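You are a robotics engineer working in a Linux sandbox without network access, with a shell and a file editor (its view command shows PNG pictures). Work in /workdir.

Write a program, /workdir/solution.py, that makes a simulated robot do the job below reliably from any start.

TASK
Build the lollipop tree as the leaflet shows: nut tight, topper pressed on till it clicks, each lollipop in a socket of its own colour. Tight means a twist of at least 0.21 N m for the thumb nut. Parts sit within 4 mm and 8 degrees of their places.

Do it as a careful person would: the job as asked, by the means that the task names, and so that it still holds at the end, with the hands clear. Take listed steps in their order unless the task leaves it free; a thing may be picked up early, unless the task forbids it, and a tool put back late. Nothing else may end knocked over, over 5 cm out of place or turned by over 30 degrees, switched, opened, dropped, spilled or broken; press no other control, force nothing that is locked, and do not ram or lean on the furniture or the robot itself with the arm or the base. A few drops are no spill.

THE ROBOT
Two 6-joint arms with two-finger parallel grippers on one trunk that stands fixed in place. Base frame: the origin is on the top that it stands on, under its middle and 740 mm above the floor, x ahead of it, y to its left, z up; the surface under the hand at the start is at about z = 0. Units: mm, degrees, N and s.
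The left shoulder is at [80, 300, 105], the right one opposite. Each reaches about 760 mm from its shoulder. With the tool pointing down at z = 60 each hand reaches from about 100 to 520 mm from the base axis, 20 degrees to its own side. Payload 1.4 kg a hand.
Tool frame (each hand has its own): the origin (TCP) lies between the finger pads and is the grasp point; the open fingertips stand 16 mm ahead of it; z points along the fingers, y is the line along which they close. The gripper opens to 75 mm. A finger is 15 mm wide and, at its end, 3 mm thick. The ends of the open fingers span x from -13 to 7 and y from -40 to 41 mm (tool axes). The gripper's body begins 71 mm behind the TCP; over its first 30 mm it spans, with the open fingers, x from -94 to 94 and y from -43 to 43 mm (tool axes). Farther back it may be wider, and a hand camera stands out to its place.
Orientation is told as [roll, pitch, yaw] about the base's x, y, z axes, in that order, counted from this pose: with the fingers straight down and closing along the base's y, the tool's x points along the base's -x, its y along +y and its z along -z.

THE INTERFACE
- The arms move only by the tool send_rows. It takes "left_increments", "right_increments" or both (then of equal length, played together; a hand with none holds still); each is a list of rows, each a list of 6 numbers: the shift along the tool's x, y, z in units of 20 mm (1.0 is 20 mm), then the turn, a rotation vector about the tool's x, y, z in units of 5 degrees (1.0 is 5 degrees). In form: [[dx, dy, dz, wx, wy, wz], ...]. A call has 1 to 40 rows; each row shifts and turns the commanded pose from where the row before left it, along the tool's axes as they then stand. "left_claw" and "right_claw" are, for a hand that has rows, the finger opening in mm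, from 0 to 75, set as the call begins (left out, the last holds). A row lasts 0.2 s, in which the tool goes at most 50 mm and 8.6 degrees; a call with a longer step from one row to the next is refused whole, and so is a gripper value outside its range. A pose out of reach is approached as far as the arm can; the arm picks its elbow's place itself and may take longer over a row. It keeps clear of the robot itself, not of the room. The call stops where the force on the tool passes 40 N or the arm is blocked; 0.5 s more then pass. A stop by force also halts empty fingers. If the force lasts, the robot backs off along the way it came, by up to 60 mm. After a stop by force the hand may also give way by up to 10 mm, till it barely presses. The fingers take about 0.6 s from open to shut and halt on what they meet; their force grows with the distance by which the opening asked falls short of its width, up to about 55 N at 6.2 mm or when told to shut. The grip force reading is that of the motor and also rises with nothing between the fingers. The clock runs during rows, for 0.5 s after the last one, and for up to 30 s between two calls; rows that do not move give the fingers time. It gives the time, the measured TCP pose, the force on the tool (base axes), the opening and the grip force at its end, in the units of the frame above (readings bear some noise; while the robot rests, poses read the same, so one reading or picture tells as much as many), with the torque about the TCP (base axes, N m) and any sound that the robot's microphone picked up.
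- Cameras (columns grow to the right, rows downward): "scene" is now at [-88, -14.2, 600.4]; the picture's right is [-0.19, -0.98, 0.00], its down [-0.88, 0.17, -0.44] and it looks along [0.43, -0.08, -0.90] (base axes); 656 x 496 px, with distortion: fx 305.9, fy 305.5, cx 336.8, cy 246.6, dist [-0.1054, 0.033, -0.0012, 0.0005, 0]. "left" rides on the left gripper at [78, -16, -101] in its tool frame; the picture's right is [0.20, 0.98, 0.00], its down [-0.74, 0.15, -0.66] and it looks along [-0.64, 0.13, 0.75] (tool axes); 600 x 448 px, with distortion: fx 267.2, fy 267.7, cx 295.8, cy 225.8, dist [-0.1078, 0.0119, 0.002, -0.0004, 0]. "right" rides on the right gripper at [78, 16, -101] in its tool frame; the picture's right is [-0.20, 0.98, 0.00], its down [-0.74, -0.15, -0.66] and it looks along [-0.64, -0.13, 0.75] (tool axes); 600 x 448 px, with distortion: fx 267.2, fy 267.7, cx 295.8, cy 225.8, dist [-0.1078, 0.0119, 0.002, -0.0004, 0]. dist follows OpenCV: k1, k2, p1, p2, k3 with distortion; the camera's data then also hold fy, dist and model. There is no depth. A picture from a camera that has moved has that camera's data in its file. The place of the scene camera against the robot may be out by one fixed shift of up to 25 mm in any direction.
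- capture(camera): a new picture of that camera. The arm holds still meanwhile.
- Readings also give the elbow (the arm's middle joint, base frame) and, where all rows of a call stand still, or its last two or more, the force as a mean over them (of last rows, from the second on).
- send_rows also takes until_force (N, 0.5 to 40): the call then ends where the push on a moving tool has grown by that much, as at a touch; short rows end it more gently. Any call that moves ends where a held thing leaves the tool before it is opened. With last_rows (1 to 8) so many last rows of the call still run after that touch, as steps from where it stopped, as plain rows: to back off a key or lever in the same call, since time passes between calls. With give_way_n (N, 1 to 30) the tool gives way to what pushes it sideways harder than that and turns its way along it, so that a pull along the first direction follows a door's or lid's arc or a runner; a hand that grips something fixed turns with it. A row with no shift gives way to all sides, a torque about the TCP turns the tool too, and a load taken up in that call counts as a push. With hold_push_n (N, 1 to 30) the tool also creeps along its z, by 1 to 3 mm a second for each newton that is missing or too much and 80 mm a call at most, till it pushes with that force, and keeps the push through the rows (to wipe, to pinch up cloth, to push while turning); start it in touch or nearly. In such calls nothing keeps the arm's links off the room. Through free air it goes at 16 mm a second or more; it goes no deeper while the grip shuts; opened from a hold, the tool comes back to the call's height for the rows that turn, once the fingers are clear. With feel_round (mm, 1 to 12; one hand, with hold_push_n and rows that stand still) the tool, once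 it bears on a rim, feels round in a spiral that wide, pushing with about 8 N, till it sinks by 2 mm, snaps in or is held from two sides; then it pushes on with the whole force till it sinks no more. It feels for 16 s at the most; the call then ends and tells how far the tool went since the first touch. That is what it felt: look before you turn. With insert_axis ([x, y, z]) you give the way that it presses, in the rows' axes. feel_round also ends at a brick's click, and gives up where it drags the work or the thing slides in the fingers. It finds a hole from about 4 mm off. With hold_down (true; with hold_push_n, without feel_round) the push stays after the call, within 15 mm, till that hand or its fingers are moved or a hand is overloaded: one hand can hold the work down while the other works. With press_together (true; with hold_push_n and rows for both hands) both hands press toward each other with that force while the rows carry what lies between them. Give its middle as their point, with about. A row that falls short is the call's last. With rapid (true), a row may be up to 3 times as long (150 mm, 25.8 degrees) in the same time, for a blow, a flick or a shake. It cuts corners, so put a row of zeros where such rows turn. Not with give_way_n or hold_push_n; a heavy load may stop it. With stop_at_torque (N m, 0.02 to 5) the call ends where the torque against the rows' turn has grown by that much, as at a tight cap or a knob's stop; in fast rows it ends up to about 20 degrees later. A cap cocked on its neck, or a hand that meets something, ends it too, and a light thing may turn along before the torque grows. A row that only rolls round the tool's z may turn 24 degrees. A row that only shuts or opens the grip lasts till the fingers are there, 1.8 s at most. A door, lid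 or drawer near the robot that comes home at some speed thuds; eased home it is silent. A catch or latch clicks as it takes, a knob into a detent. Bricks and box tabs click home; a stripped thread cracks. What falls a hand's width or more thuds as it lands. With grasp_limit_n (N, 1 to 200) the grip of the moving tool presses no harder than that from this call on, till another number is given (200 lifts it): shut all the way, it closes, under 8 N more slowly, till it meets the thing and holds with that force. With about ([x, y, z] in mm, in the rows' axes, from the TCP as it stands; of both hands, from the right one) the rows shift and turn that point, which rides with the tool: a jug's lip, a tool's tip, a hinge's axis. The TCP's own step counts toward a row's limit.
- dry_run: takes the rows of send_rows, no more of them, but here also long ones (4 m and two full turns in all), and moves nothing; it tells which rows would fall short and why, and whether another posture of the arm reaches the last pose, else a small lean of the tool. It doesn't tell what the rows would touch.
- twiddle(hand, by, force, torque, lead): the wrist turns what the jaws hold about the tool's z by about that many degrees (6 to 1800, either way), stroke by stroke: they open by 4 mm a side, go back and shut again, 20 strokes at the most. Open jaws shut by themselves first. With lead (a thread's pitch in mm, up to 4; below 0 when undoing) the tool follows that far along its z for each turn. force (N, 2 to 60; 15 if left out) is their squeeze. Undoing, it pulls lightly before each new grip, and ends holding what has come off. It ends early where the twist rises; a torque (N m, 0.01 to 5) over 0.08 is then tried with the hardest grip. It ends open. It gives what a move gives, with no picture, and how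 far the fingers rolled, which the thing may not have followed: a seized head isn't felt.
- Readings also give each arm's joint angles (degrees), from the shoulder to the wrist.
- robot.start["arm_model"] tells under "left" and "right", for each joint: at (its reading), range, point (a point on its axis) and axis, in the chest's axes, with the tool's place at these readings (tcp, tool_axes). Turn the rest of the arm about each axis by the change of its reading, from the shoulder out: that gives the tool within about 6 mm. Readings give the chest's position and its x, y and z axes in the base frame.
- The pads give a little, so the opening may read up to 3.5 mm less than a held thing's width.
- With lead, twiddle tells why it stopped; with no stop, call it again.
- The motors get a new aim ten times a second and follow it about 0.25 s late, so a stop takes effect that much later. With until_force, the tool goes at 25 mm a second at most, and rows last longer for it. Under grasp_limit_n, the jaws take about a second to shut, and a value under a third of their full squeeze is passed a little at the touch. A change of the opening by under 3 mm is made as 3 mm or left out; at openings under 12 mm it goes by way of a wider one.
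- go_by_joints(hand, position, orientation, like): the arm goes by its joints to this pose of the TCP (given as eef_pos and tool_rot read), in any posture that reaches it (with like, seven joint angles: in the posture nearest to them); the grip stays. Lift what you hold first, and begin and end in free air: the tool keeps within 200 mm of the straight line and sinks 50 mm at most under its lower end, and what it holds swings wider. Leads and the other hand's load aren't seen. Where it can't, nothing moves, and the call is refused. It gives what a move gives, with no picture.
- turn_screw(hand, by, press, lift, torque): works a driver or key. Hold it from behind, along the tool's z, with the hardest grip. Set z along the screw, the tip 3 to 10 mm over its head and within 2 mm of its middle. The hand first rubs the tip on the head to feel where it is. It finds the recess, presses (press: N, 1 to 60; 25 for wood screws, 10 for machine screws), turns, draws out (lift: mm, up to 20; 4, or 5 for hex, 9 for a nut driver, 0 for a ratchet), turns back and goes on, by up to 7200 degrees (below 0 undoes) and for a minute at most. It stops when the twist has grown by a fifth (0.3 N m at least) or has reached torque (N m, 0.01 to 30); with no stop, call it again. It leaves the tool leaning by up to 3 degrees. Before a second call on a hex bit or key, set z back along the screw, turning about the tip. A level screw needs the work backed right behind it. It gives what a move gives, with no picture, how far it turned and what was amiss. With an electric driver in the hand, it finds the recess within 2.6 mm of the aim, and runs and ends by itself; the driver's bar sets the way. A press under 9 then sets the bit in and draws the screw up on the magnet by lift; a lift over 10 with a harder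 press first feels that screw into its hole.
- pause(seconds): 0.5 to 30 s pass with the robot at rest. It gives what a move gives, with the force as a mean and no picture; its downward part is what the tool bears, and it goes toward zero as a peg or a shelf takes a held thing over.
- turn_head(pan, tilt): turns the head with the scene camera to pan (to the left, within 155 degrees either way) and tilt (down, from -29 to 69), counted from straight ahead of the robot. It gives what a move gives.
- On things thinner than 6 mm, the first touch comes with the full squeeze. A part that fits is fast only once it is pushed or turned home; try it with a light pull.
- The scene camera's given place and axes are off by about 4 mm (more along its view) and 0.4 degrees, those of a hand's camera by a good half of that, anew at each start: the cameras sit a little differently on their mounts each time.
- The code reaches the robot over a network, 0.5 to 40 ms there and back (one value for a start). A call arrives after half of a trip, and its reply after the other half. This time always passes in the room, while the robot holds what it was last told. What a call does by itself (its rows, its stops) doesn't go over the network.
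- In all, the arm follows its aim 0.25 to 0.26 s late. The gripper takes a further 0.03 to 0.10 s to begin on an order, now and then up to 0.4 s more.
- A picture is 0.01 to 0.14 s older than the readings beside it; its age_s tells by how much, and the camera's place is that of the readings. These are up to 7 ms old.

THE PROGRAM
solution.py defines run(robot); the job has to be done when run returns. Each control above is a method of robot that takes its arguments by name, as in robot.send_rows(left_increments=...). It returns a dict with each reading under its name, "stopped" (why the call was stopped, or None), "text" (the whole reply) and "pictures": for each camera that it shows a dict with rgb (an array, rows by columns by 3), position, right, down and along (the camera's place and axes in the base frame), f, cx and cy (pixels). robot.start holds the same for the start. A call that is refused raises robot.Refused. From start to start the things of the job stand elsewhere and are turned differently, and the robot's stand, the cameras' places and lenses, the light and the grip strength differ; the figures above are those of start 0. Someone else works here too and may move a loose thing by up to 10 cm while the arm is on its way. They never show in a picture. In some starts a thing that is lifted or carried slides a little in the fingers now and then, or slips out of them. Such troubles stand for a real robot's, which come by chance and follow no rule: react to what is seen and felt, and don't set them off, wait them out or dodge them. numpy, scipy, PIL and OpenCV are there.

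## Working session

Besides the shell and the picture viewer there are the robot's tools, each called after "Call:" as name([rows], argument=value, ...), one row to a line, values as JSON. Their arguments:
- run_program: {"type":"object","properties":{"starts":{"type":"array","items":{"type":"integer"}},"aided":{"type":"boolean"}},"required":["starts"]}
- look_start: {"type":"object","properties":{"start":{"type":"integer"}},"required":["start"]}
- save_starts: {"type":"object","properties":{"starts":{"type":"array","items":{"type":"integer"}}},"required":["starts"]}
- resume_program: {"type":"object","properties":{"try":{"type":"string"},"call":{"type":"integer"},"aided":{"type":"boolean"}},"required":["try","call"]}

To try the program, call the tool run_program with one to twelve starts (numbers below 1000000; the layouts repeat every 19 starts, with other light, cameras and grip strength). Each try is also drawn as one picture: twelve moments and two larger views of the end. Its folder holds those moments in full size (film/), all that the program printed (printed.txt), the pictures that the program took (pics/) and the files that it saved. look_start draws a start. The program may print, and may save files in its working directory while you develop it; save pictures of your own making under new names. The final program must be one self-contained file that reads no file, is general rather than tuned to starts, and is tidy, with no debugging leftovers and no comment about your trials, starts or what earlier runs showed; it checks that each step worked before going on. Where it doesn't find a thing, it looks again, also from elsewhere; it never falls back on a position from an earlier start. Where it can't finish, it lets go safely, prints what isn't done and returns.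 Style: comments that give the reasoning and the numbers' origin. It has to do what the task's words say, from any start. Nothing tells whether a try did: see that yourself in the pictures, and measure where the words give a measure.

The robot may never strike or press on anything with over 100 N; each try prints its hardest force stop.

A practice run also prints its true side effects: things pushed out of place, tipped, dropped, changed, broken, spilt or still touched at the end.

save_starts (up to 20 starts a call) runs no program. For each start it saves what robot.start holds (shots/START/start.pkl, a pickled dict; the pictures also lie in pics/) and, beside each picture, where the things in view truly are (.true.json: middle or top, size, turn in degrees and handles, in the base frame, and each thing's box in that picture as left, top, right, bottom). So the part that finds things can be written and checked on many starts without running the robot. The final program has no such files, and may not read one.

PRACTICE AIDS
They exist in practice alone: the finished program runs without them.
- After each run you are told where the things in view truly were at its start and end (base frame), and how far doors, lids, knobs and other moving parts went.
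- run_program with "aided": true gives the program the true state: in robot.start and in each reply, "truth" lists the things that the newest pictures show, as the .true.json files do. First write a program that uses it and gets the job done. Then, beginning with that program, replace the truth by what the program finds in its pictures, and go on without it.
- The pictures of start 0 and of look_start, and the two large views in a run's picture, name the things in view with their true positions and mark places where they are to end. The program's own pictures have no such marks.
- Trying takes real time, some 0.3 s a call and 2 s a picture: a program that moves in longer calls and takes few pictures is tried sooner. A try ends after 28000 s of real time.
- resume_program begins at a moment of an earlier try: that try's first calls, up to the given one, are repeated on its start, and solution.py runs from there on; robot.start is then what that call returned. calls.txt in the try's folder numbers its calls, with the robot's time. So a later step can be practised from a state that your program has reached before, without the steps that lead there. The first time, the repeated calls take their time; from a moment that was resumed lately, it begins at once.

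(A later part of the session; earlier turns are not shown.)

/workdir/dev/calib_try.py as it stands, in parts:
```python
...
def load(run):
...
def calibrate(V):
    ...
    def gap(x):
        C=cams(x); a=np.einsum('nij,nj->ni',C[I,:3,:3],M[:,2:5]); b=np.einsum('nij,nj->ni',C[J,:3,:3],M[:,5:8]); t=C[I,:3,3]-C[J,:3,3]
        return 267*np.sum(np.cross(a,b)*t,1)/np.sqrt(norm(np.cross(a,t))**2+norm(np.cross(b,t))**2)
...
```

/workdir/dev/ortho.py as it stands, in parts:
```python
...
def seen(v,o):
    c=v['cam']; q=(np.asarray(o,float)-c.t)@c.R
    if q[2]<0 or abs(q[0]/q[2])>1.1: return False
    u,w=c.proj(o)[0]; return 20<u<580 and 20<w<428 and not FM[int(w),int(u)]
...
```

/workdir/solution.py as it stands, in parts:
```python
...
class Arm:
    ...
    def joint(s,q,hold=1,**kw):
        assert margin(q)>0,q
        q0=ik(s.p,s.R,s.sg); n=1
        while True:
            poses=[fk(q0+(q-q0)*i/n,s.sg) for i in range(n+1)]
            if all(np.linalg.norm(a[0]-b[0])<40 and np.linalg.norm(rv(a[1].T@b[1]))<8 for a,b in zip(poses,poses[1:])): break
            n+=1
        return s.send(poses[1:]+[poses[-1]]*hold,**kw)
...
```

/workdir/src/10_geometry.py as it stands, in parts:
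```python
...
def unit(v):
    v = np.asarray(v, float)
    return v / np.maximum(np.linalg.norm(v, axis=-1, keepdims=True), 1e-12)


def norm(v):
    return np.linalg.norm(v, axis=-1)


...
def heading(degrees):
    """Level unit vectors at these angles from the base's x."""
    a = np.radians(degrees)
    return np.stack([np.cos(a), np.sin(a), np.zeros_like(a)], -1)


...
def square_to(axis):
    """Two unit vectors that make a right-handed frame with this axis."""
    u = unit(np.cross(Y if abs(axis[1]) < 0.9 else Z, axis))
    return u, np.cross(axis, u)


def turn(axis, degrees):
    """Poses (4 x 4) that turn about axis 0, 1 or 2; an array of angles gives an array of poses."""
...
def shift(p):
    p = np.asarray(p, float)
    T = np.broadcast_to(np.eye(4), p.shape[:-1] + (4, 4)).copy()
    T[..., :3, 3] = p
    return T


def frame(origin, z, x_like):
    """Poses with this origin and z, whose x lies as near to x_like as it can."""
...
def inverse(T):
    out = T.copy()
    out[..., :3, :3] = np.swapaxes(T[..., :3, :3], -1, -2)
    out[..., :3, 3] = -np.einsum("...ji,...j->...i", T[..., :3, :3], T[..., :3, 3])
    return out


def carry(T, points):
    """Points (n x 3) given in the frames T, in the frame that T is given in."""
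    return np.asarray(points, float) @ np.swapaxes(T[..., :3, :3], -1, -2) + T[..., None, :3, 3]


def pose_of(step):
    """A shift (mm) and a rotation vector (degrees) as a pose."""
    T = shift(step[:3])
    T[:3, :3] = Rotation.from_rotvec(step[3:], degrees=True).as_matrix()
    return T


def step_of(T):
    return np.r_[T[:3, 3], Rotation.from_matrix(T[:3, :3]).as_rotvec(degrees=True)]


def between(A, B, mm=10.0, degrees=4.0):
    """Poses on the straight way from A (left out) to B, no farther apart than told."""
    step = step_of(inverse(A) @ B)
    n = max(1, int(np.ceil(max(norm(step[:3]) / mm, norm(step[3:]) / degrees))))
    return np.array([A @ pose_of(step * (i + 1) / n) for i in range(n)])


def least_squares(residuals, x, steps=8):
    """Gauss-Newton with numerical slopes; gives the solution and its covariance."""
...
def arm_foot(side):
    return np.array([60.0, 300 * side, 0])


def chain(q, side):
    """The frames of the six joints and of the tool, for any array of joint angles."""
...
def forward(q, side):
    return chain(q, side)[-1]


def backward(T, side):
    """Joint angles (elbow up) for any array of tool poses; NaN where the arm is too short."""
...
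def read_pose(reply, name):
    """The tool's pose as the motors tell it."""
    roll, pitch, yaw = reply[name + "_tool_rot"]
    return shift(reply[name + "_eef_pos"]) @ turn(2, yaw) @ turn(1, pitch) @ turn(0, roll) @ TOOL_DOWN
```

View /tmp/a.png

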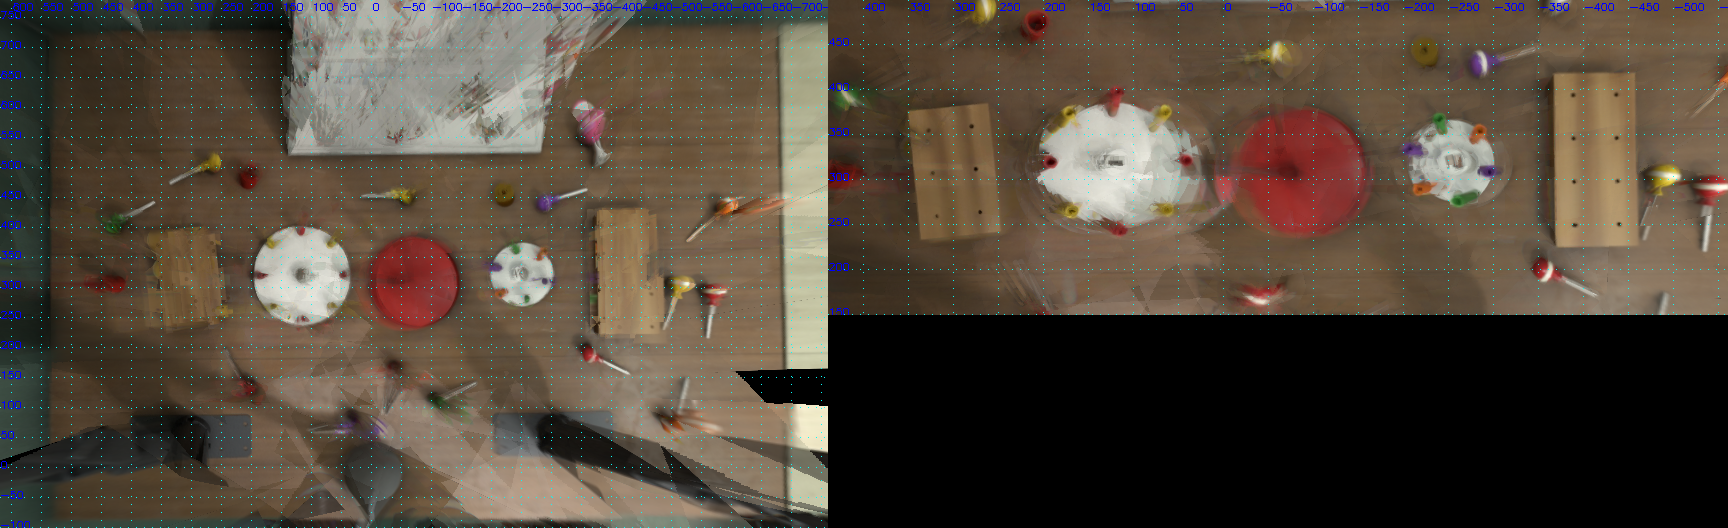

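View /tmp/b.png

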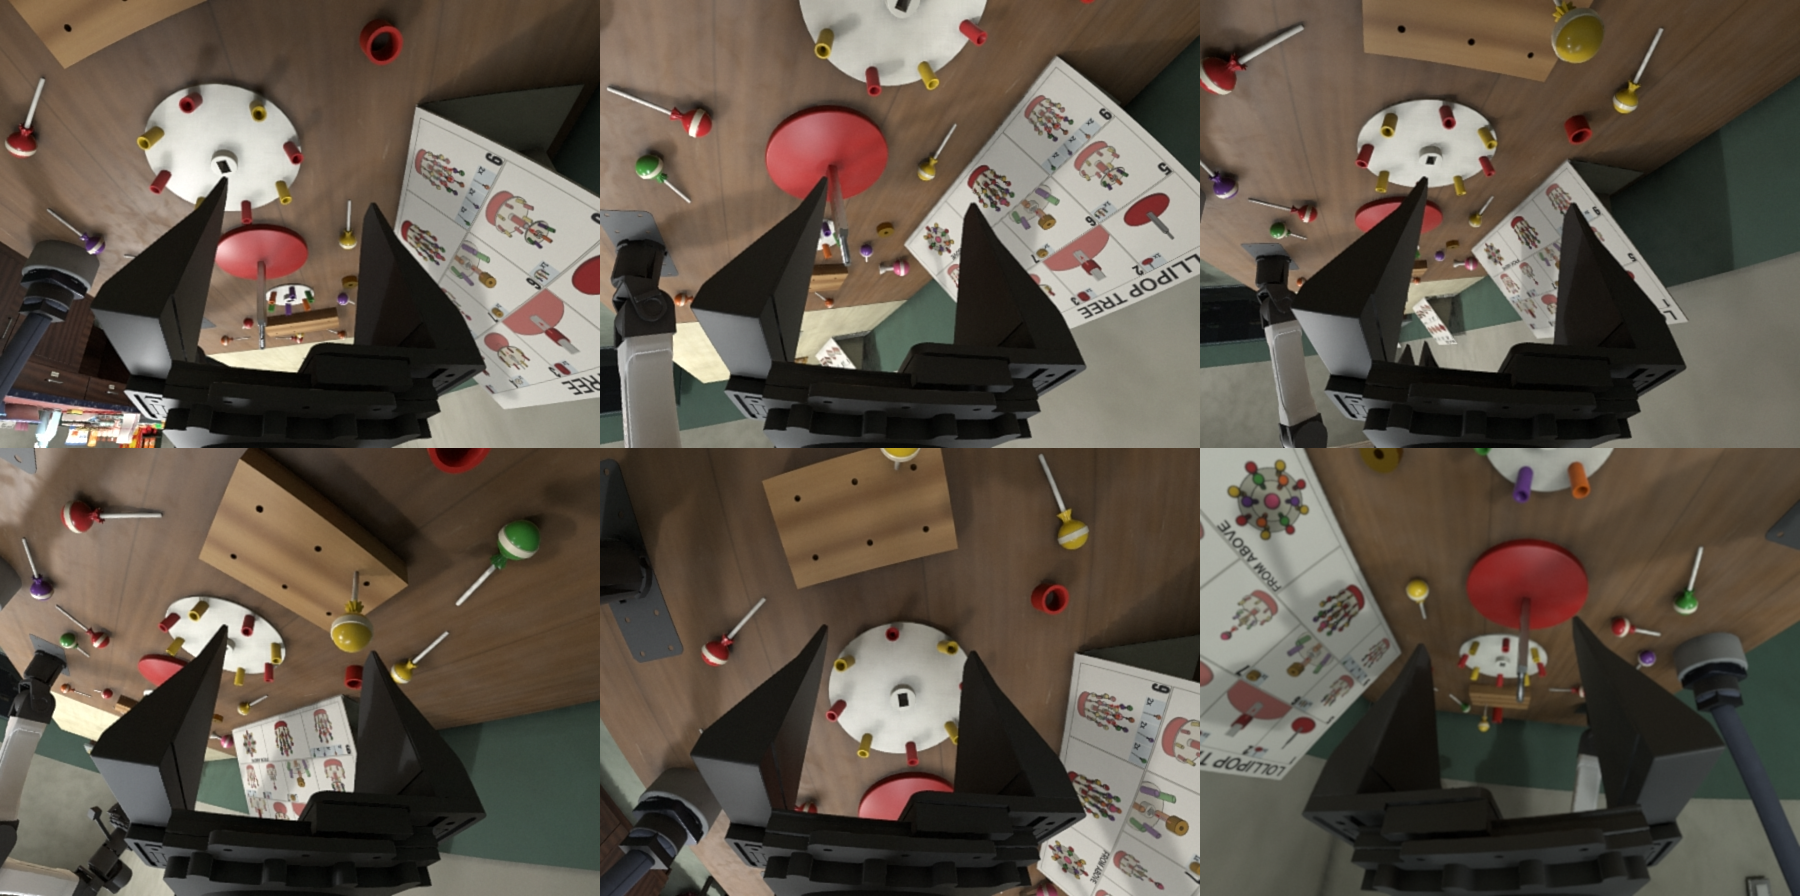

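```bash
cd /workdir; df -h . /tmp | cat; du -sh runs/*; ls runs/005_start3 runs/005_start3/pics | head -40; head -c 1200 runs/005_start3/calls.txt; python - <<'E'
import pickle
L=pickle.load(open('runs/005_start3/log.pkl','rb'))
for t,r in L[:3]:
    print(t[0],[k for k in r]); print(r['text'][:1200])
s=pickle.load(open('shots/0/start.pkl','rb')); print([k for k in s]); print({k:v for k,v in s['pictures']['left'].items() if k!='rgb'})
E
```

```text
Filesystem      Size  Used Avail Use% Mounted on
/dev/vda        252G  2.2G   79G   3% /
/dev/vda        252G  2.2G   79G   3% /
28M	runs/002_start0
88M	runs/003_start0
91M	runs/003_start19
46M	runs/004_start3
20M	runs/005_start3
runs/005_start3:
calls.txt
film
film.png
log.pkl
pics
printed.txt
solution.py

runs/005_start3/pics:
000_left.json
000_left.png
000_right.json
000_right.png
000_scene.json
000_scene.png
007_right.json
007_right.png
014_right.json
014_right.png
021_right.json
021_right.png
028_right.json
028_right.png
035_right.json
035_right.png
042_right.json
042_right.png
049_right.json
049_right.png
056_right.json
056_right.png
063_right.json
063_right.png
070_right.json
070_right.png
076_right.json
076_right.png
1 1.9 s send_rows
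2 3.9 s send_rows
3 8.6 s send_rows
4 13.6 s send_rows
5 13.6 s capture
6 18.6 s send_rows
7 23.3 s send_rows
8 25.8 s send_rows
9 28.6 s send_rows
10 28.6 s capture
11 31.4 s send_rows
12 33.9 s send_rows
13 37.4 s send_rows
14 40.9 s send_rows
15 40.9 s capture
16 44.4 s send_rows
17 47.8 s send_rows
18 51.1 s send_rows
19 54.6 s send_rows
20 54.6 s capture
21 58.2 s send_rows
22 61.5 s send_rows
23 65.2 s send_rows
24 68.5 s send_rows
25 68.5 s capture
26 71.9 s send_rows
27 75.6 s send_rows
28 80.3 s send_rows
29 84.3 s send_rows
30 84.3 s capture
31 88.2 s send_rows
32 93.0 s send_rows
33 95.7 s send_rows
34 100.2 s send_rows
35 100.2 s capture
36 104.8 s send_rows
37 107.5 s send_rows
38 112.4 s send_rows
39 115.3 s send_rows
40 115.3 s capture
41 118.0 s send_rows
42 122.9 s send_rows
43 127.5 s send_rows
44 130.4 s send_rows
45 130.4 s capture
46 133.3 s send_rows
47 137.9 s send_rows
48 141.8 s send_rows
49 145.3 s send_rows
50 145.3 s capture
51 148.8 s send_rows
52 152.8 s send_rows
53 156.7 s send_rows
54 159.0 s send_rows
55 159.0 s capture
56 161.4 s send_rows
57 165.3 s send_rows
start ['stopped', 'text', 'clock', 'left_eef_pos', 'left_tool_rot', 'left_wrist_force', 'left_wrist_torque', 'left_opening', 'left_grip_force', 'left_joint angles', 'left_elbow', 'right_eef_pos', 'right_tool_rot', 'right_wrist_force', 'right_wrist_torque', 'right_opening', 'right_grip_force', 'right_joint angles', 'right_elbow', 'chest position', 'chest axes', 'head pan, tilt', 'truth', 'pictures', 'arm_model']
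clock: 0.0
left_eef_pos: [396.4, 297.0, 109.5]
left_tool_rot: [-0.3, 1.5, 0.0]
left_wrist_force: [0.3, -0.7, 0.2]
left_wrist_torque: [-0.02, -0.03, 0.01]
left_opening: 75.1
left_grip_force: 0.1
left_joint angles: [0.3, 25.7, 0.0, 76.8, 79.0, 89.7, 0.3]
left_elbow: [195.1, 298.8, 343.0]
right_eef_pos: [398.4, -296.7, 118.5]
right_tool_rot: [0.3, 1.7, 0.2]
right_wrist_force: [0.4, 0.4, -0.4]
right_wrist_torque: [-0.01, 0.0, 0.02]
right_opening: 75.1
right_grip_force: 0.1
right_joint angles: [0.4, 26.5, 0.0, 73.6, 81.6, 89.7, 0.2]
right_elbow: [198.2, -299.0, 341.1]
chest position: [0.0, 0.1, 105.0]
chest axes: [[1.0, 0.0, 0.0], [0.0, 1.0, 0.0], [0.0, 0.0, 1.0]]
head pan, tilt: [3.0, 60.3]
go ['stopped', 'text', 'clock', 'left_eef_pos', 'left_tool_rot', 'left_wrist_force', 'left_wrist_torque', 'left_opening', 'left_grip_force', 'left_joint angles', 'left_elbow', 'right_eef_pos', 'right_tool_rot', 'right_wrist_force', 'right_wrist_torque', 'right_opening', 'right_grip_force', 'right_joint angles', 'right_elbow', "right joints allow a turn about the tool's z of", 'chest position', 'chest axes', 'head pan, tilt', 'truth', 'pictures']
clock: 1.9
left_eef_pos: [396.3, 296.8, 109.4]
left_tool_rot: [-0.3, 1.5, -0.1]
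left_wrist_force: [0.0, 0.1, 0.1]
left_wrist_torque: [0.0, 0.04, 0.0]
left_opening: 75.1
left_grip_force: 0.0
left_joint angles: [0.4, 25.7, 0.0, 76.8, 79.0, 89.7, 0.3]
left_elbow: [195.1, 298.8, 343.0]
right_eef_pos: [408.5, -297.7, 297.4]
right_tool_rot: [0.1, -39.4, 0.1]
right_wrist_force: [-1.0, 0.6, -1.0]
right_wrist_torque: [-0.01, 0.02, 0.02]
right_opening: 75.1
right_grip_force: 0.1
right_joint angles: [0.4, 0.4, 0.0, 69.1, 71.1, 90.1, 0.2]
right_elbow: [81.8, -300.0, 368.9]
right joints allow a turn about the tool's z of: [120.0, -120.0]
chest position: [0.0, 0.1, 105.0]
chest axes: [[1.0, 0.0, 0.0], [0.0, 1.0, 0.0], [0.0, 0.0, 1.0]]
head pan, tilt: [3.0, 60.3]
go ['stopped', 'text', 'clock', 'left_eef_pos', 'left_tool_rot', 'left_wrist_force', 'left_wrist_torque', 'left_opening', 'left_grip_force', 'left_joint angles', 'left_elbow', 'right_eef_pos', 'right_tool_rot', 'right_wrist_force', 'right_wrist_torque', 'right_opening', 'right_grip_force', 'right_joint angles', 'right_elbow', "left joints allow a turn about the tool's z of", 'chest position', 'chest axes', 'head pan, tilt', 'truth', 'pictures']
clock: 3.9
left_eef_pos: [412.5, 300.4, 294.7]
left_tool_rot: [0.1, -39.6, 0.3]
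left_wrist_force: [-1.6, -0.1, -2.9]
left_wrist_torque: [0.03, -0.05, -0.02]
left_opening: 75.1
left_grip_force: 0.2
left_joint angles: [0.0, 0.6, 0.0, 69.8, 70.1, 90.3, 0.2]
left_elbow: [83.2, 299.9, 368.9]
right_eef_pos: [408.5, -297.8, 297.5]
right_tool_rot: [0.1, -39.4, 0.1]
right_wrist_force: [-0.4, 0.6, 0.3]
right_wrist_torque: [-0.02, 0.04, 0.02]
right_opening: 75.1
right_grip_force: 0.1
right_joint angles: [0.4, 0.4, 0.0, 69.1, 71.1, 90.1, 0.2]
right_elbow: [81.8, -300.0, 368.9]
left joints allow a turn about the tool's z of: [120.0, -120.0]
chest position: [0.0, 0.1, 105.0]
chest axes: [[1.0, 0.0, 0.0], [0.0, 1.0, 0.0], [0.0, 0.0, 1.0]]
head pan, tilt: [3.0, 60.3]
['stopped', 'text', 'clock', 'left_eef_pos', 'left_tool_rot', 'left_wrist_force', 'left_wrist_torque', 'left_opening', 'left_grip_force', 'left_joint angles', 'left_elbow', 'right_eef_pos', 'right_tool_rot', 'right_wrist_force', 'right_wrist_torque', 'right_opening', 'right_grip_force', 'right_joint angles', 'right_elbow', 'chest position', 'chest axes', 'head pan, tilt', 'pictures', 'arm_model']
{'position': array([321.9, 281.6, 216.1]), 'right': array([-0.2043,  0.9789,  0.0025]), 'down': array([0.7511, 0.1551, 0.6417]), 'along': array([ 0.6277,  0.133 , -0.767 ]), 'f': 267.2, 'cx': 295.8, 'cy': 225.8, 'fy': 267.7, 'dist': array([-0.1078,  0.0119,  0.002 , -0.0004,  0.    ]), 'model': 'radial', 'age_s': 0.023}
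```

```bash
cd /workdir; cat > src/20_shapes.py <<'E'


# ----------------------------------------------------------------------------------------------
# Shapes, for keeping clear of things and for knowing them in pictures
# ----------------------------------------------------------------------------------------------

class Solid:
    """A box with rounded upright edges (radius) and a rounded skin (skin), given by its middle.

    That one form covers blocks, rods and balls. corners are points whose hull is the true shape.
    """

    def __init__(self, pose, half, radius, skin, colour, corners=None):
        self.pose, self.half, self.radius, self.skin = pose, np.array(half, float), radius, skin
        self.colour, self.corners = colour, corners
        self.extent = self.half + [radius + skin, radius + skin, skin]

    def distance(self, points):
        """From points in the thing's frame; below zero inside."""
        p = np.abs((points - self.pose[:3, 3]) @ self.pose[:3, :3]) - self.half
        x, y, z = p[..., 0], p[..., 1], p[..., 2]
        out = np.hypot(np.maximum(x, 0), np.maximum(y, 0)) + np.minimum(np.maximum(x, y), 0) - self.radius
        return np.hypot(np.maximum(out, 0), np.maximum(z, 0)) + np.minimum(np.maximum(out, z), 0) - self.skin


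def ring(radius, z, n=48):
    return heading(np.arange(n) * 360 / n) * radius + Z * z


def ball(middle, radius, colour=None):
    return Solid(shift(middle), (0, 0, 0), 0, radius, colour)


def rod(a, b, radius, colour=None, radius_b=None):
    """A cylinder from a to b, or with radius_b a cone."""
    a, b = np.array(a, float), np.array(b, float)
    radius_b, half = radius_b or radius, norm(b - a) / 2
    pose = frame((a + b) / 2, b - a, square_to(unit(b - a))[0])
    corners = carry(pose, np.r_[ring(radius, -half), ring(radius_b, half)])
    return Solid(pose, (0, 0, half), max(radius, radius_b), 0, colour, corners)


def block(pose, size, colour=None):
    half = np.array(size) / 2
    return Solid(pose, half, 0, 0, colour, carry(pose, half * list(product((-1, 1), repeat=3))))


class Thing:
    """Solids that move together. kind says what it is; pose is None while its place isn't known."""

    def __init__(self, kind, solids, pose=None, colour=None):
        self.kind, self.solids, self.pose, self.colour = kind, solids, pose, colour
        self.name = f"{colour} {kind}" if kind == "lollipop" else kind

    @property
    def place(self):
        return self.pose[:3, 3]

    @property
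    def axis(self):
        return self.pose[:3, 2]

    def at(self, pose):
        return Thing(self.kind, self.solids, pose, self.colour)

    def distance(self, points):
        local = (points - self.place) @ self.pose[:3, :3]
        return np.min([solid.distance(local) for solid in self.solids], 0)

    def bounds(self):
        poses = self.pose @ np.array([solid.pose for solid in self.solids])
        reach = np.einsum("nij,nj->ni", np.abs(poses[:, :3, :3]), [solid.extent for solid in self.solids])
        return (poses[:, :3, 3] - reach).min(0), (poses[:, :3, 3] + reach).max(0)


class Obstacles:
    """Things to keep clear of."""

    FAR = 25.0  # gaps wider than this aren't told apart

    def __init__(self, things):
        self.things = [(thing, *thing.bounds()) for thing in things]

    def gap(self, middles, radii):
        """The least gap to any thing, for each of n sets of balls (n x m x 3)."""
        least = np.full(len(middles), self.FAR)
        if not len(middles):
            return least
        reach = np.broadcast_to(radii, middles.shape[:2])
        low = (middles - reach[..., None]).min(0) - self.FAR
        high = (middles + reach[..., None]).max(0) + self.FAR
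        for thing, a, b in self.things:
            columns = np.flatnonzero(((low < b) & (high > a)).all(1))
            if len(columns):
                p, r = middles[:, columns], reach[:, columns]
                near = np.nonzero(np.maximum(a - p, p - b).max(-1) < r + self.FAR)
                np.minimum.at(least, near[0], thing.distance(p[near]) - r[near])
        return least

    def hide(self, eyes, point):
        """For each eye, whether something stands between it and the point."""
        way = np.r_[np.arange(0.01, 0.4, 0.015), np.arange(0.4, 0.95, 0.04)]
        return self.gap(point + (eyes - point)[:, None] * way[:, None], 0.0) < 2


# The hand in its tool frame, traced from pictures of it. A finger is a wedge: at each z it reaches
# from the x given here to x = 6.5, with this thickness.
FINGER = ((15.5, -5, 2.5), (8, -9.5, 4.5), (0, -15, 6), (-9, -21, 8), (-20, -31, 11), (-33, -42, 16),
          (-48, -66, 21), (-62, -94, 24))


def hand_balls(opening, side):
    """Balls (x, y, z, radius) that cover the hand."""
    balls = []
    for z, x, thick in FINGER:
        r = thick / 2
        row = np.linspace(x + r, 6.5 - r, 2 + int((6.5 - x) / max(7, 1.4 * thick)))
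        balls += [(x, s * (opening / 2 + r), min(z, 15.5 - r), r) for x in row for s in (-1, 1)]
    balls += [(x, y, -82, 14) for x in (-82, -57, -32, -6) for y in (-28, 0, 28)]  # body
    balls += [(-44, 0, z, 31) for z in (-112, -140, -170)]  # motors
    balls += [(76, -16 * side, -100, 17)] + [(x, -0.15 * x * side, -110, 10) for x in (0, 25, 50)]  # camera
    return np.array(balls, float)


# Balls on the links, by the joint frame that they ride in: upper arm, elbow and forearm, wrist.
LINK_BALLS = ((1, [(0, 0, 150, 48), (0, 0, 205, 50), (0, 0, 264, 56)]),
              (2, [(-60, 0, z, 42) for z in (25, 80, 135, 190, 245)]),
              (3, [(0, 0, 30, 42), (0, 0, 74, 42)]))


def arm_balls(q, side, hand):
    """Middles (n x m x 3) and radii of the balls on the links and of these balls on the tool."""
    frames = chain(q, side)
    groups = [(frames[k], np.array(balls, float)) for k, balls in LINK_BALLS] + [(frames[6], hand)]
    return (np.concatenate([carry(F, balls[:, :3]) for F, balls in groups], -2),
            np.concatenate([balls[:, 3] for _, balls in groups]))


def trunk():
    """The robot's fixed parts: the mast with the head, and each arm's plate and foot."""
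    solids = [rod((0, 0, 0), (0, 0, 50), 53), rod((0, 0, 50), (0, 0, 90), 38), rod((0, 0, 50), (0, 0, 560), 22),
              ball((-40, 0, 590), 100)]
    things = [Thing("mast", solids, np.eye(4))]
    for side in (1, -1):
        solids = [block(shift((0, 0, 5)), (74, 202, 10)), rod((0, 0, 0), (0, 0, 70), 42), rod((0, 0, 65), (0, 0, 140), 58)]
        things.append(Thing("foot", solids, shift(arm_foot(side))))
    return things
E
cat > src/30_arm.py <<'E'


# ----------------------------------------------------------------------------------------------
# Moving an arm
# ----------------------------------------------------------------------------------------------

class Trouble(Exception):
    """A step can't go on as it is."""


# About how far the hand goes (mm) for one degree of each joint.
LEVERS = np.array([8.0, 8, 7, 4.5, 3.5, 2.2])


def spare(q):
    """Degrees left before the nearest joint limit; -99 where there is no such posture.

    The swing stays 10 degrees further from its end, and the wrist 90 mm off the base's axis: near
    either, two joints do the same and the controller might pick another posture than the one meant.
    """
    left = np.minimum(q - JOINT_LOW, JOINT_HIGH - q) - [0, 0, 0, 0, 10, 0]
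    out = chain(q * [0, 1, 1, 1, 1, 1], 1)[4][..., 0, 3] - arm_foot(1)[0]
    return np.where(out > 90, left.min(-1), -99.0)


class Arm:
    """One arm. Poses are true ones; joint angles q are those that the motors read."""

    def __init__(self, robot, name):
        self.robot, self.name, self.side = robot, name, 1 if name == "left" else -1
        self.zeros = np.zeros(6)  # true joint angles less read ones
        self.mount = np.zeros(6)  # the camera's true place and turn less the given ones
        self.doubt = 0.07  # error per mm of reach: 4 degrees, until the zeros are known
        self.yaw_way = 0.0
        self.load = None  # the thing held, posed in the tool frame
        self.q = backward(read_pose(robot.start, name), self.side)
        self.note(robot.start)
        self.aim = self.read

    def note(self, reply):
        self.reply, self.read = reply, read_pose(reply, self.name)
        q = backward(self.read, self.side)
        if abs(q[0] - self.q[0]) > 0.2:
            self.yaw_way = np.sign(q[0] - self.q[0])
        self.q, self.opening = q, reply[self.name + "_opening"]
        self.force = np.array(reply[self.name + "_wrist_force"])

    def hang(self, q):
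        """What sag and the base joint's play add to the read angles."""
        return sag(q, self.side) - [YAW_PLAY * self.yaw_way, 0, 0, 0, 0, 0]

    def true(self, q):
        return q + self.zeros + self.hang(q)

    @property
    def pose(self):
        return forward(self.true(self.q), self.side)

    def joints(self, poses):
        q = backward(poses, self.side) - self.zeros
        return q - self.hang(q)

    def as_thing(self):
        middles, radii = arm_balls(self.true(self.q), self.side, hand_balls(self.opening, self.side))
        radii = np.maximum(radii, 25) + self.doubt * norm(middles - arm_foot(self.side))
        kept = []
        for middle, radius in zip(middles, radii):
            if all(norm(middle - other) > 25 for other, _ in kept):
                kept.append((middle, radius + 8))
        return Thing("arm", [ball(*one) for one in kept], np.eye(4))

    def play(self, aims, claw=None, **options):
        """Sends the commanded pose through these aims; tells why it was stopped, if it was."""
        for first in range(0, len(aims), 40):
            part = np.array(aims[first:first + 40])
            steps = inverse(np.concatenate([self.aim[None], part[:-1]])) @ part
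            call = {self.name + "_increments": [(step_of(s) / [20, 20, 20, 5, 5, 5]).tolist() for s in steps]}
            if claw is not None:
                call[self.name + "_claw"] = float(np.clip(claw, 0, 75))
            self.note(self.robot.send_rows(**call, **options))
            self.aim = part[-1]
            steered = {"give_way_n", "hold_push_n"} & set(options)
            if self.reply["stopped"] or steered or "out of reach" in self.reply["text"]:
                self.aim = self.read  # the robot has set the commanded pose itself
            if self.reply["stopped"]:
                return self.reply["stopped"]
        return None

    def claw(self, opening, **options):
        return self.play([self.aim] * 2, opening, **options)

    def sweep(self, stations, speed=1.0):
        """Goes through these joint angles, easing in and out at each so that no corner is cut."""
        aims, a = [], backward(self.aim, self.side)
        for b in stations:
            way = forward(a + (b - a) * np.linspace(0, 1, 101)[:, None], self.side)
            turned = np.degrees(norm(Rotation.from_matrix((inverse(way[:-1]) @ way[1:])[:, :3, :3]).as_rotvec()))
            # Full speed is 40 mm or 7.5 degrees a row, safely under the limits of 50 and 8.6.
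            rows = np.r_[0, np.cumsum(np.maximum(norm(np.diff(way[:, :3, 3], axis=0)) / 40, turned / 7.5) + 1e-6)]
            n = int(np.ceil(rows[-1] / speed)) + 3
            pace = np.minimum(1, np.minimum(np.arange(n) + 1, n - np.arange(n)) / 4)
            share = np.interp(np.cumsum(pace) / pace.sum() * rows[-1], rows, np.linspace(0, 1, 101))
            aims += list(forward(a + (b - a) * share[:, None], self.side))
            a = b
        stopped = self.play(aims + aims[-1:])
        if norm((self.aim - self.read)[:3, 3]) > 10:  # in free air the tool rests within 5 mm of its aim
            self.aim = self.read
        return stopped

    def line(self, pose, mm=12.0, keep_lag=False, **options):
        """Goes straight to a pose. With keep_lag the aim stays as far ahead of the tool as it is."""
        goal = forward(self.joints(pose), self.side)
        if keep_lag:
            goal = goal @ inverse(self.read) @ self.aim
        aims = between(self.aim, goal, mm, mm / 3) if np.isfinite(goal).all() else goal[None]
        if not spare(backward(aims, self.side)).min() > -1.5:
            raise Trouble("a straight move leaves the arm's reach")
        return self.play(list(aims) + [goal], **options)

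    def settle(self, pose, point=(0, 0, 0), within=0.6, tries=4):
        """Takes up the joints' lag, till this point of the tool reads as where the pose puts it."""
        for _ in range(tries):
            off = norm(carry(pose, [point]) - carry(self.pose, [point]))[0]
            if (off < within and norm(step_of(inverse(pose) @ self.pose)[3:]) < 1) or self.line(pose, 4, True):
                return


class Space:
    """Where an arm, with this opening and this load, is clear of the table and of these things."""

    TABLE_BONUS = 3.0  # the table's height is known better than any thing's place

    def __init__(self, arm, things, opening=None, load=None):
        self.arm, self.obstacles = arm, Obstacles(things)
        self.hand = hand_balls(arm.opening if opening is None else opening, arm.side)
        if load is not None:
            self.hand = np.r_[self.hand, load_balls(load)]
        self.rng = np.random.default_rng(0)

    def gap(self, q):
        middles, radii = arm_balls(self.arm.true(q), self.arm.side, self.hand)
        radii = radii + self.arm.doubt * norm(middles - arm_foot(self.arm.side))
        table = (middles[..., 2] - radii).min(1) + self.TABLE_BONUS
        own = (norm(middles[:, 10::4, None] - middles[:, None, :3]) - radii[..., 10::4, None] - radii[..., None, :3])
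        return np.min([self.obstacles.gap(middles, radii), table, own.min((1, 2)) + 15], 0)

    def pose_gap(self, poses, limit=2.0):
        """The gap at any array of poses; -99 where the joints come nearer their limits than told."""
        q = self.arm.joints(poses)
        gap, good = np.full(q.shape[:-1], -99.0), spare(q) > limit
        gap[good] = self.gap(q[good])
        return gap

    def route(self, goal, margin=14.0):
        """Stations from the present posture to the goal: straight, or by two random trees."""
        ends = np.array([np.clip(self.arm.q, JOINT_LOW, JOINT_HIGH), goal])
        end_gaps, end_spare = self.gap(ends), min(2.0, spare(ends).min() - 0.1)

        def free(a, b):
            q = a + (b - a) * np.linspace(0, 1, 2 + int(norm((b - a) * LEVERS) / 12))[:, None]
            # The ends may lie close to things; the margin grows from what they have.
            wanted = (end_gaps - 1 + 0.08 * norm((q[:, None] - ends) * LEVERS)).min(1)
            return (spare(q) >= end_spare).all() and (self.gap(q) >= np.minimum(margin, wanted)).all()

        if free(*ends):
            return [goal]
        trees = [[[ends[0]]], [[ends[1]]]]
        for attempt in range(900):
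            own, other = trees[attempt % 2], trees[1 - attempt % 2]
            toward = own[self.rng.integers(len(own))][-1] + self.rng.normal(size=6) / LEVERS * self.rng.choice([40, 100, 220])
            toward[1] -= self.rng.uniform(0, 15)  # a raised shoulder is clear of most things
            branch = min(own, key=lambda path: norm((path[-1] - toward) * LEVERS))
            if not free(branch[-1], toward):
                continue
            own.append(branch + [toward])
            nearest = min(other, key=lambda path: norm((path[-1] - toward) * LEVERS))
            if free(toward, nearest[-1]):
                path = (own[-1] + nearest[::-1])[::1 if own is trees[0] else -1]
                stations, i = [], 0
                while i < len(path) - 1:
                    i = next(j for j in range(len(path) - 1, i, -1) if j == i + 1 or free(path[i], path[j]))
                    stations.append(path[i])
                return stations
        raise Trouble("no clear way for the arm")

    def go(self, goal):
        # A held thing is carried at 60 % of the full speed, which keeps it from creeping in the pads.
        if self.arm.sweep(self.route(goal), 0.6 if self.arm.load else 1.0):
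            raise Trouble("the arm met something on its way")


def load_balls(load):
    """Balls (in the tool frame) that cover a held thing."""
    balls = []
    for solid in load.solids:
        length, r = solid.half[2], solid.radius + solid.skin
        if solid.skin:
            local = [(0, 0, 0, r)]
        elif r < 8:
            local = [(0, 0, z, r) for z in np.linspace(r - length, length - r, 2 + int(length / 4))]
        else:
            local = [(*p, 2) for z in np.linspace(2 - length, length - 2, 1 + int(length / 4))
                     for p in ring(r - 2, z, 6 + int(r / 2))] + [(0, 0, 2 - length, 2)]
        local = np.array(local, float)
        balls.append(np.c_[carry(load.pose @ solid.pose, local[:, :3]), local[:, 3]])
    return np.concatenate(balls)
E
cat > src/40_camera.py <<'E'


# ----------------------------------------------------------------------------------------------
# Cameras
# ----------------------------------------------------------------------------------------------

class Lens:
    """A camera's optics, with OpenCV's distortion. Points are in the camera's frame."""

    def __init__(self, picture):
        self.focus = np.array([picture["f"], picture["fy"]])
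        self.middle = np.array([picture["cx"], picture["cy"]])
        self.dist = np.array(picture["dist"], float)
        self.size = np.array(picture["rgb"].shape[1::-1])

    def pixels(self, points):
        depth = points[..., 2]
        x, y = points[..., 0] / np.maximum(depth, 1e-3), points[..., 1] / np.maximum(depth, 1e-3)
        k1, k2, p1, p2, _ = self.dist
        rr = x * x + y * y
        radial = 1 + (k1 + k2 * np.minimum(rr, 3)) * np.minimum(rr, 3)  # the formula folds back outside the picture
        bent = np.stack([x * radial + 2 * p1 * x * y + p2 * (rr + 2 * x * x),
                         y * radial + p1 * (rr + 2 * y * y) + 2 * p2 * x * y], -1)
        return np.where((depth > 1)[..., None], np.clip(bent * self.focus + self.middle, -9e3, 9e3), -9e3)

    def rays(self, pixels):
        flat = ((np.asarray(pixels, float) - self.middle) / self.focus).reshape(-1, 1, 2)
        flat = cv2.undistortPointsIter(flat, np.eye(3), self.dist, None, None, (cv2.TERM_CRITERIA_COUNT, 20, 0))
        return unit(np.c_[flat[:, 0], np.ones(len(flat))]).reshape(np.shape(pixels)[:-1] + (3,))


def sample(image, pixels, smooth=True):
    """The image's values at any array of pixels; zero outside it."""
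    flat = pixels.reshape(-1, 2).astype(np.float32)
    padded = np.r_[flat, np.zeros((-len(flat) % 1024 or 1024, 2), np.float32)].reshape(-1, 1024, 2)
    values = cv2.remap(image, padded, None, cv2.INTER_LINEAR if smooth else cv2.INTER_NEAREST)
    return values.reshape((-1,) + image.shape[2:])[:len(flat)].reshape(pixels.shape[:-1] + image.shape[2:])


def unhidden(lens, mount, opening, pad):
    """The part of a hand camera's picture that the hand itself leaves free."""
    fingers = [[(x, s * (opening / 2 + y), z) for z, back, thick in rows for x in (back, 6.5) for y in (0, thick)]
               for s in (-1, 1) for rows in zip(FINGER, FINGER[1:])]
    body = [(x, y, z) for x in (-94, -40, 8) for y in np.linspace(-52, 52, 5) for z in (-58, -95)]
    hidden = np.zeros(lens.size[::-1], np.uint8)
    for piece in fingers + [body]:
        cv2.fillConvexPoly(hidden, cv2.convexHull(lens.pixels(carry(inverse(mount), piece)).round().astype(np.int32)), 1)
    free = 1 - cv2.dilate(hidden, cv2.getStructuringElement(cv2.MORPH_ELLIPSE, (2 * pad + 1,) * 2))
    free[:2] = free[-2:] = free[:, :2] = free[:, -2:] = 0
    return free


class View:
    """A picture and where its camera stood."""

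    def __init__(self, picture, arm=None):
        self.rgb, self.lens, self.arm = picture["rgb"], Lens(picture), arm
        self.pose = frame(picture["position"], picture["along"], picture["right"])
        self.free = np.ones(self.rgb.shape[:2], np.uint8)
        if arm:
            self.q, self.opening = arm.q + arm.hang(arm.q), arm.opening
            self.given_mount = inverse(arm.read) @ self.pose
            self.correct()

    def correct(self):
        """Places a hand camera by what is known of its arm by now."""
        self.tool = forward(self.q + self.arm.zeros, self.arm.side)
        self.mount = mounted(self.given_mount, self.arm.mount)
        self.pose = self.tool @ self.mount
        # 5 mm of unknown mount move the fingers' image by 14 px.
        self.free = unhidden(self.lens, self.mount, self.opening, 16 if self.arm.doubt else 3)

    @property
    def eye(self):
        return self.pose[:3, 3]

    def pixels(self, points):
        return self.lens.pixels((points - self.eye) @ self.pose[:3, :3])

    def rays(self, pixels):
        return self.lens.rays(pixels) @ self.pose[:3, :3].T

    def at_height(self, pixels, z):
        rays = self.rays(pixels)
        return self.eye + rays * ((z - self.eye[2]) / np.minimum(rays[..., 2:], -1e-3))

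    def sees(self, points):
        return sample(self.free, self.pixels(np.asarray(points, float)), False) > 0


def mounted(given, error):
    return shift(error[:3]) @ given @ pose_of(np.r_[0, 0, 0, error[3:]])


def common_features(views):
    """Rays (in the cameras' frames) to spots of wood grain and print that two views share."""
    sift, matcher, found = cv2.SIFT_create(1500, contrastThreshold=0.012, enable_precise_upscale=True), cv2.BFMatcher(), []
    for view in views:
        spots, looks = sift.detectAndCompute(cv2.cvtColor(view.rgb, cv2.COLOR_RGB2GRAY), view.free)
        found.append((view.lens.rays([spot.pt for spot in spots]), np.sqrt(looks / looks.sum(1, keepdims=True))))
    rows = []
    for i, j in combinations(range(len(views)), 2):
        pairs = [(a.queryIdx, a.trainIdx) for a, b in matcher.knnMatch(found[i][1], found[j][1], 2)
                 if a.distance < 0.78 * b.distance]
        if len(pairs) < 12:
            continue
        a, b = found[i][0][np.array(pairs)[:, 0]], found[j][0][np.array(pairs)[:, 1]]
        _, fitting = cv2.findEssentialMat(a[:, :2] / a[:, 2:], b[:, :2] / b[:, 2:], np.eye(3), cv2.RANSAC, 0.999, 1 / 267)
        n = 0 if fitting is None else np.count_nonzero(fitting)
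        if n >= 12:  # no pair of views counts for more than 25 spots: they share its cameras' errors
            rows.append(np.c_[np.tile([i, j, min(1, np.sqrt(25 / n))], (len(a), 1)), a, b][fitting[:, 0] > 0])
    if not rows:
        raise Trouble("the hand cameras' pictures have nothing in common")
    return np.concatenate(rows)


def calibrate(arms, views):
    """Finds each arm's joint zeros and camera mount; tells how far rays still miss (px).

    Two rays to one spot have to meet, and those to wood grain have to meet at z = 0.
    """
    rows = common_features(views)
    first, second = rows[:, :2].T.astype(int)
    spread = np.array([2.5] * 6 + [2.5] * 3 + [0.3] * 3)  # from the robot's description: degrees, mm, degrees
    which = np.array([arms.index(view.arm) for view in views])
    q, given = np.array([view.q for view in views]), np.array([view.given_mount for view in views])

    def misses(x):
        C = np.empty((len(views), 4, 4))
        for k, (arm, errors) in enumerate(zip(arms, x.reshape(2, 12) * spread)):
            C[which == k] = forward(q[which == k] + errors[:6], arm.side) @ mounted(given[which == k], errors[6:])
        a = np.einsum("nij,nj->ni", C[first, :3, :3], rows[:, 3:6])
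        b = np.einsum("nij,nj->ni", C[second, :3, :3], rows[:, 6:9])
        apart = C[first, :3, 3] - C[second, :3, 3]
        skew = np.sum(np.cross(a, b) * apart, 1) / np.hypot(norm(np.cross(a, apart)), norm(np.cross(b, apart)))
        grounded = unit(apart - a * C[first, 2, 3:] / np.minimum(a[:, 2:], -0.05))
        height = np.sum(np.cross(b, grounded) * unit(np.cross(a, b)), 1) / 2
        return 267 * np.r_[skew, height]  # 267 px to the radian

    x = np.zeros(24)
    for scale in (20, 10, 5, 2.5, 1.5, 1, 1, 0.7):
        skew, height = np.split(misses(x), 2)
        true = rows[:, 2] / np.sqrt(1 + (skew / scale) ** 2) / scale
        weights = np.r_[true, true / (1 + (height / scale) ** 2) * (scale < 3)]
        x, _ = least_squares(lambda x: np.r_[weights * misses(x), x], x, 2)
    for arm, errors in zip(arms, x.reshape(2, 12) * spread):
        arm.zeros, arm.mount, arm.doubt = errors[:6], errors[6:], 0.0
    for view in views:
        view.correct()
    return np.median(np.abs(misses(x)[:len(rows)]))
E
cat > src/00_head.py <<'E'
"""Builds the lollipop tree."""

from itertools import combinations, product

import cv2
import numpy as np
from scipy import ndimage
from scipy.spatial.transform import Rotation
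E
cat > dev/hook.py <<'E'


# ---- dev only ----
import pickle as _pk, time as _tm
np.set_printoptions(linewidth=200, suppress=True, precision=1)
class Spy:
    def __init__(s, robot):
        s._r = robot; s.start = robot.start; s.Refused = robot.Refused; s.n = 0; s.log = [('start', {}, s._lite(robot.start))]; s.truth = robot.start.get('truth'); s.t0=_tm.time()
    def _lite(s, r):
        r = dict(r)
        if r.get('pictures'): r['pictures'] = {k: {a: b for a, b in p.items() if a != 'rgb'} for k, p in r['pictures'].items()}
        return r
    def __getstate__(s): return {}
    def __getattr__(s, name):
        if name.startswith('_'): raise AttributeError(name)
        def call(**kw):
            r = getattr(s._r, name)(**kw); s.n += 1; s.log.append((name, kw, s._lite(r)))
            if r.get('truth'): s.truth = r['truth']
            return r
        return call
    def dump(s): _pk.dump(s.log, open('log.pkl', 'wb'))
E
cat > dev/exp_survey.py <<'E'

def run(robot):
    robot = Spy(robot)
    try: survey(robot)
    finally: robot.dump()

def survey(robot):
    arms = [Arm(robot, n) for n in ('left', 'right')]
    for a in arms:
        a.sweep([np.r_[a.q[0], a.q[1] - 25, a.q[2:]], np.array([a.q[0], -25, 75, 65, 0, 0])])
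    S = []
    for pan in (40, -40, 0):
        robot.turn_head(pan=pan, tilt=55)
        S.append(View(robot.capture(camera='scene')['pictures']['scene']))
    v = S[-1]; rgb = v.rgb.astype(float); red = ((rgb[..., 0] > 1.9 * rgb[..., 1]) & (rgb[..., 0] > 1.9 * rgb[..., 2]) & (rgb[..., 0] > 40)).astype(np.uint8)
    red = cv2.morphologyEx(red, cv2.MORPH_CLOSE, np.ones((7, 7)))
    d = cv2.distanceTransform(red, cv2.DIST_L2, 5); i, j = np.unravel_index(d.argmax(), d.shape)
    b = v.at_height(np.array([j, i]), 10); print('base', b)
    room = trunk() + [Thing('wall', [block(shift((0, b[1] + 595 + 500, 0)), (4000, 1000, 4000))], np.eye(4)), Thing('wall', [block(shift((720 + 500, 0, 0)), (1000, 4000, 4000))], np.eye(4)),
        Thing('leaflet', [block(shift((b[0] + 190, b[1], 0)) @ turn(1, 22) @ shift((100, 0, 160)), (200, 480, 320))], np.eye(4)),
        Thing('things', [block(shift((500, 0, 0)), (2000, 3000, 200)), rod((b[0], b[1], 0), (b[0], b[1], 160), 50)], np.eye(4))]
    cells = np.array([(x, y, 10) for x in np.arange(30, 680, 40) for y in np.arange(b[1] - 620, b[1] + 620, 40) if not (x > b[0] + 215 and abs(y - b[1]) < 215)])
    count = np.zeros(len(cells)); rng = np.random.default_rng(0); V = []
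    for a in arms:
        other = arms[1 - arms.index(a)]
        def sp(): return Space(a, room + [other.as_thing()])
        v0 = View(robot.capture(camera=a.name)['pictures'][a.name], a); V.append(v0)
        q = rng.uniform([-110, -30, 40, 30, -45, -110], [110, 60, 130, 82, 45, 110], (12000, 6))
        C = forward(q, a.side) @ v0.mount
        k = (spare(q) > 5) & (C[:, 2, 2] < -.65) & (C[:, 2, 3] < 400); q, C = q[k], C[k]
        k = sp().gap(q) > 15; q, C = q[k][:700], C[k][:700]
        P = carry(inverse(C), cells); seen = sample(v0.free, v0.lens.pixels(P), False) * np.clip((650 - norm(P)) / 250, 0, 1) * (norm(P) < 1.7 * C[:, 2, 3:])
        mine = 1 / (1 + np.exp(-a.side * cells[:, 1] / 80)); chosen = []; count = np.zeros(len(cells))
        for n in range(12):
            gain = seen @ (mine * (0.6 ** count + .02))
            if chosen: gain = gain * np.minimum(1, norm((q[:, None] - q[chosen]) / [50, 30, 30, 25, 30, 70]).min(1) / 1.5)
            chosen.append(gain.argmax()); count += seen[chosen[-1]]
        print(a.name, len(q), 'cover', np.percentile(count[mine > .5], [0, 5, 50]), _tm.time() - robot.t0)
        home = a.q.copy()
        while chosen:
            k = min(chosen, key=lambda k: norm((q[k] - a.q) * [1, 1, 1, 1, 1, 1])); chosen.remove(k)
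            try: sp().go(q[k])
            except Trouble as e: print(e); continue
            V.append(View(robot.capture(camera=a.name)['pictures'][a.name], a))
        sp().go(np.array([0, -25, 75, 65, 0, 0]))
    print('t', a.reply['clock'], _tm.time() - robot.t0)
    print(calibrate(arms, V), [(a.zeros, a.mount) for a in arms], _tm.time() - robot.t0)
    import os; print(os.path.exists('/workdir/dev/hook.py'), os.getcwd())
E
cat > dev/build.sh <<'E'
#!/bin/bash
# build.sh [dev files...]
cd /workdir; cat src/*.py > solution.py; for f in "$@"; do cat dev/$f >> solution.py; done; python -c "import ast;ast.parse(open('solution.py').read())" && wc -l solution.py
E
chmod +x dev/build.sh; dev/build.sh hook.py exp_survey.py
cat > dev/mock.py <<'E'
import pickle,sys,time
class Mock:
    """kinematic stand-in that shows the start's pictures"""
    class Refused(Exception): pass
    def __init__(s,n,G):
        s.G=G; s.start=pickle.load(open(f'/workdir/shots/{n}/start.pkl','rb')); s.r=dict(s.start); s.T={h:G['read_pose'](s.start,h) for h in('left','right')}; s.r['clock']=0
        s.M={h:G['inverse'](s.T[h])@G['frame'](s.start['pictures'][h]['position'],s.start['pictures'][h]['along'],s.start['pictures'][h]['right']) for h in s.T}
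    def send_rows(s,**k):
        G=s.G; np=G['np']
        for h in s.T:
            rows=k.get(h+'_increments',[]); assert len(rows)<=40
            for r in rows:
                r=np.array(r)*[20,20,20,5,5,5]; assert G['norm'](r[:3])<50 and G['norm'](r[3:])<8.6,r
                s.T[h]=s.T[h]@G['pose_of'](r); s.r['clock']+=.2
                assert G['spare'](G['backward'](s.T[h],1 if h=='left' else -1))>-2
            s.r[h+'_eef_pos']=s.T[h][:3,3].copy(); s.r[h+'_tool_rot']=G['Rotation'].from_matrix((s.T[h]@G['TOOL_DOWN'])[:3,:3]).as_euler('xyz',degrees=True)
            if h+'_claw' in k: s.r[h+'_opening']=k[h+'_claw']
        s.r['clock']+=.5; s.r['stopped']=None; s.r['text']=''
        return dict(s.r)
    def turn_head(s,**k): return dict(s.r)
    def capture(s,camera):
        p=dict(s.start['pictures'][camera])
        if camera in s.T:
            C=s.T[camera]@s.M[camera]; p.update(position=C[:3,3],right=C[:3,0],down=C[:3,1],along=C[:3,2])
        return {'pictures':{camera:p}}
if __name__=='__main__':
    import os; G={}; exec(open('/workdir/solution.py').read(),G); G['calibrate']=lambda *a:0; os.chdir('/tmp')
    for n in sys.argv[1:]: G['run'](Mock(int(n),G))
E
python dev/mock.py 0 6 3
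```

```text
765 solution.py
base [315.  -79.6  10. ]
left 137 cover [0.  1.8 4.7] 0.43471813201904297
right 314 cover [0.5 1.8 4.4] 1.0918195247650146
t 99.80000000000075 1.408020257949829
0 [(array([0., 0., 0., 0., 0., 0.]), array([0., 0., 0., 0., 0., 0.])), (array([0., 0., 0., 0., 0., 0.]), array([0., 0., 0., 0., 0., 0.]))] 1.4080393314361572
True /tmp
base [315.4 248.   10. ]
left 249 cover [0.  1.6 3.5] 0.40821099281311035
right 357 cover [1.4 3.  5.6] 1.1780717372894287
t 116.40000000000096 1.4421522617340088
0 [(array([0., 0., 0., 0., 0., 0.]), array([0., 0., 0., 0., 0., 0.])), (array([0., 0., 0., 0., 0., 0.]), array([0., 0., 0., 0., 0., 0.]))] 1.442173957824707
True /tmp
base [329.8  25.2  10. ]
left 168 cover [0.7 1.9 4.5] 0.38532328605651855
right 337 cover [1.8 2.6 4.6] 0.9862539768218994
t 90.00000000000061 1.2604763507843018
0 [(array([0., 0., 0., 0., 0., 0.]), array([0., 0., 0., 0., 0., 0.])), (array([0., 0., 0., 0., 0., 0.]), array([0., 0., 0., 0., 0., 0.]))] 1.2605023384094238
True /tmp
```

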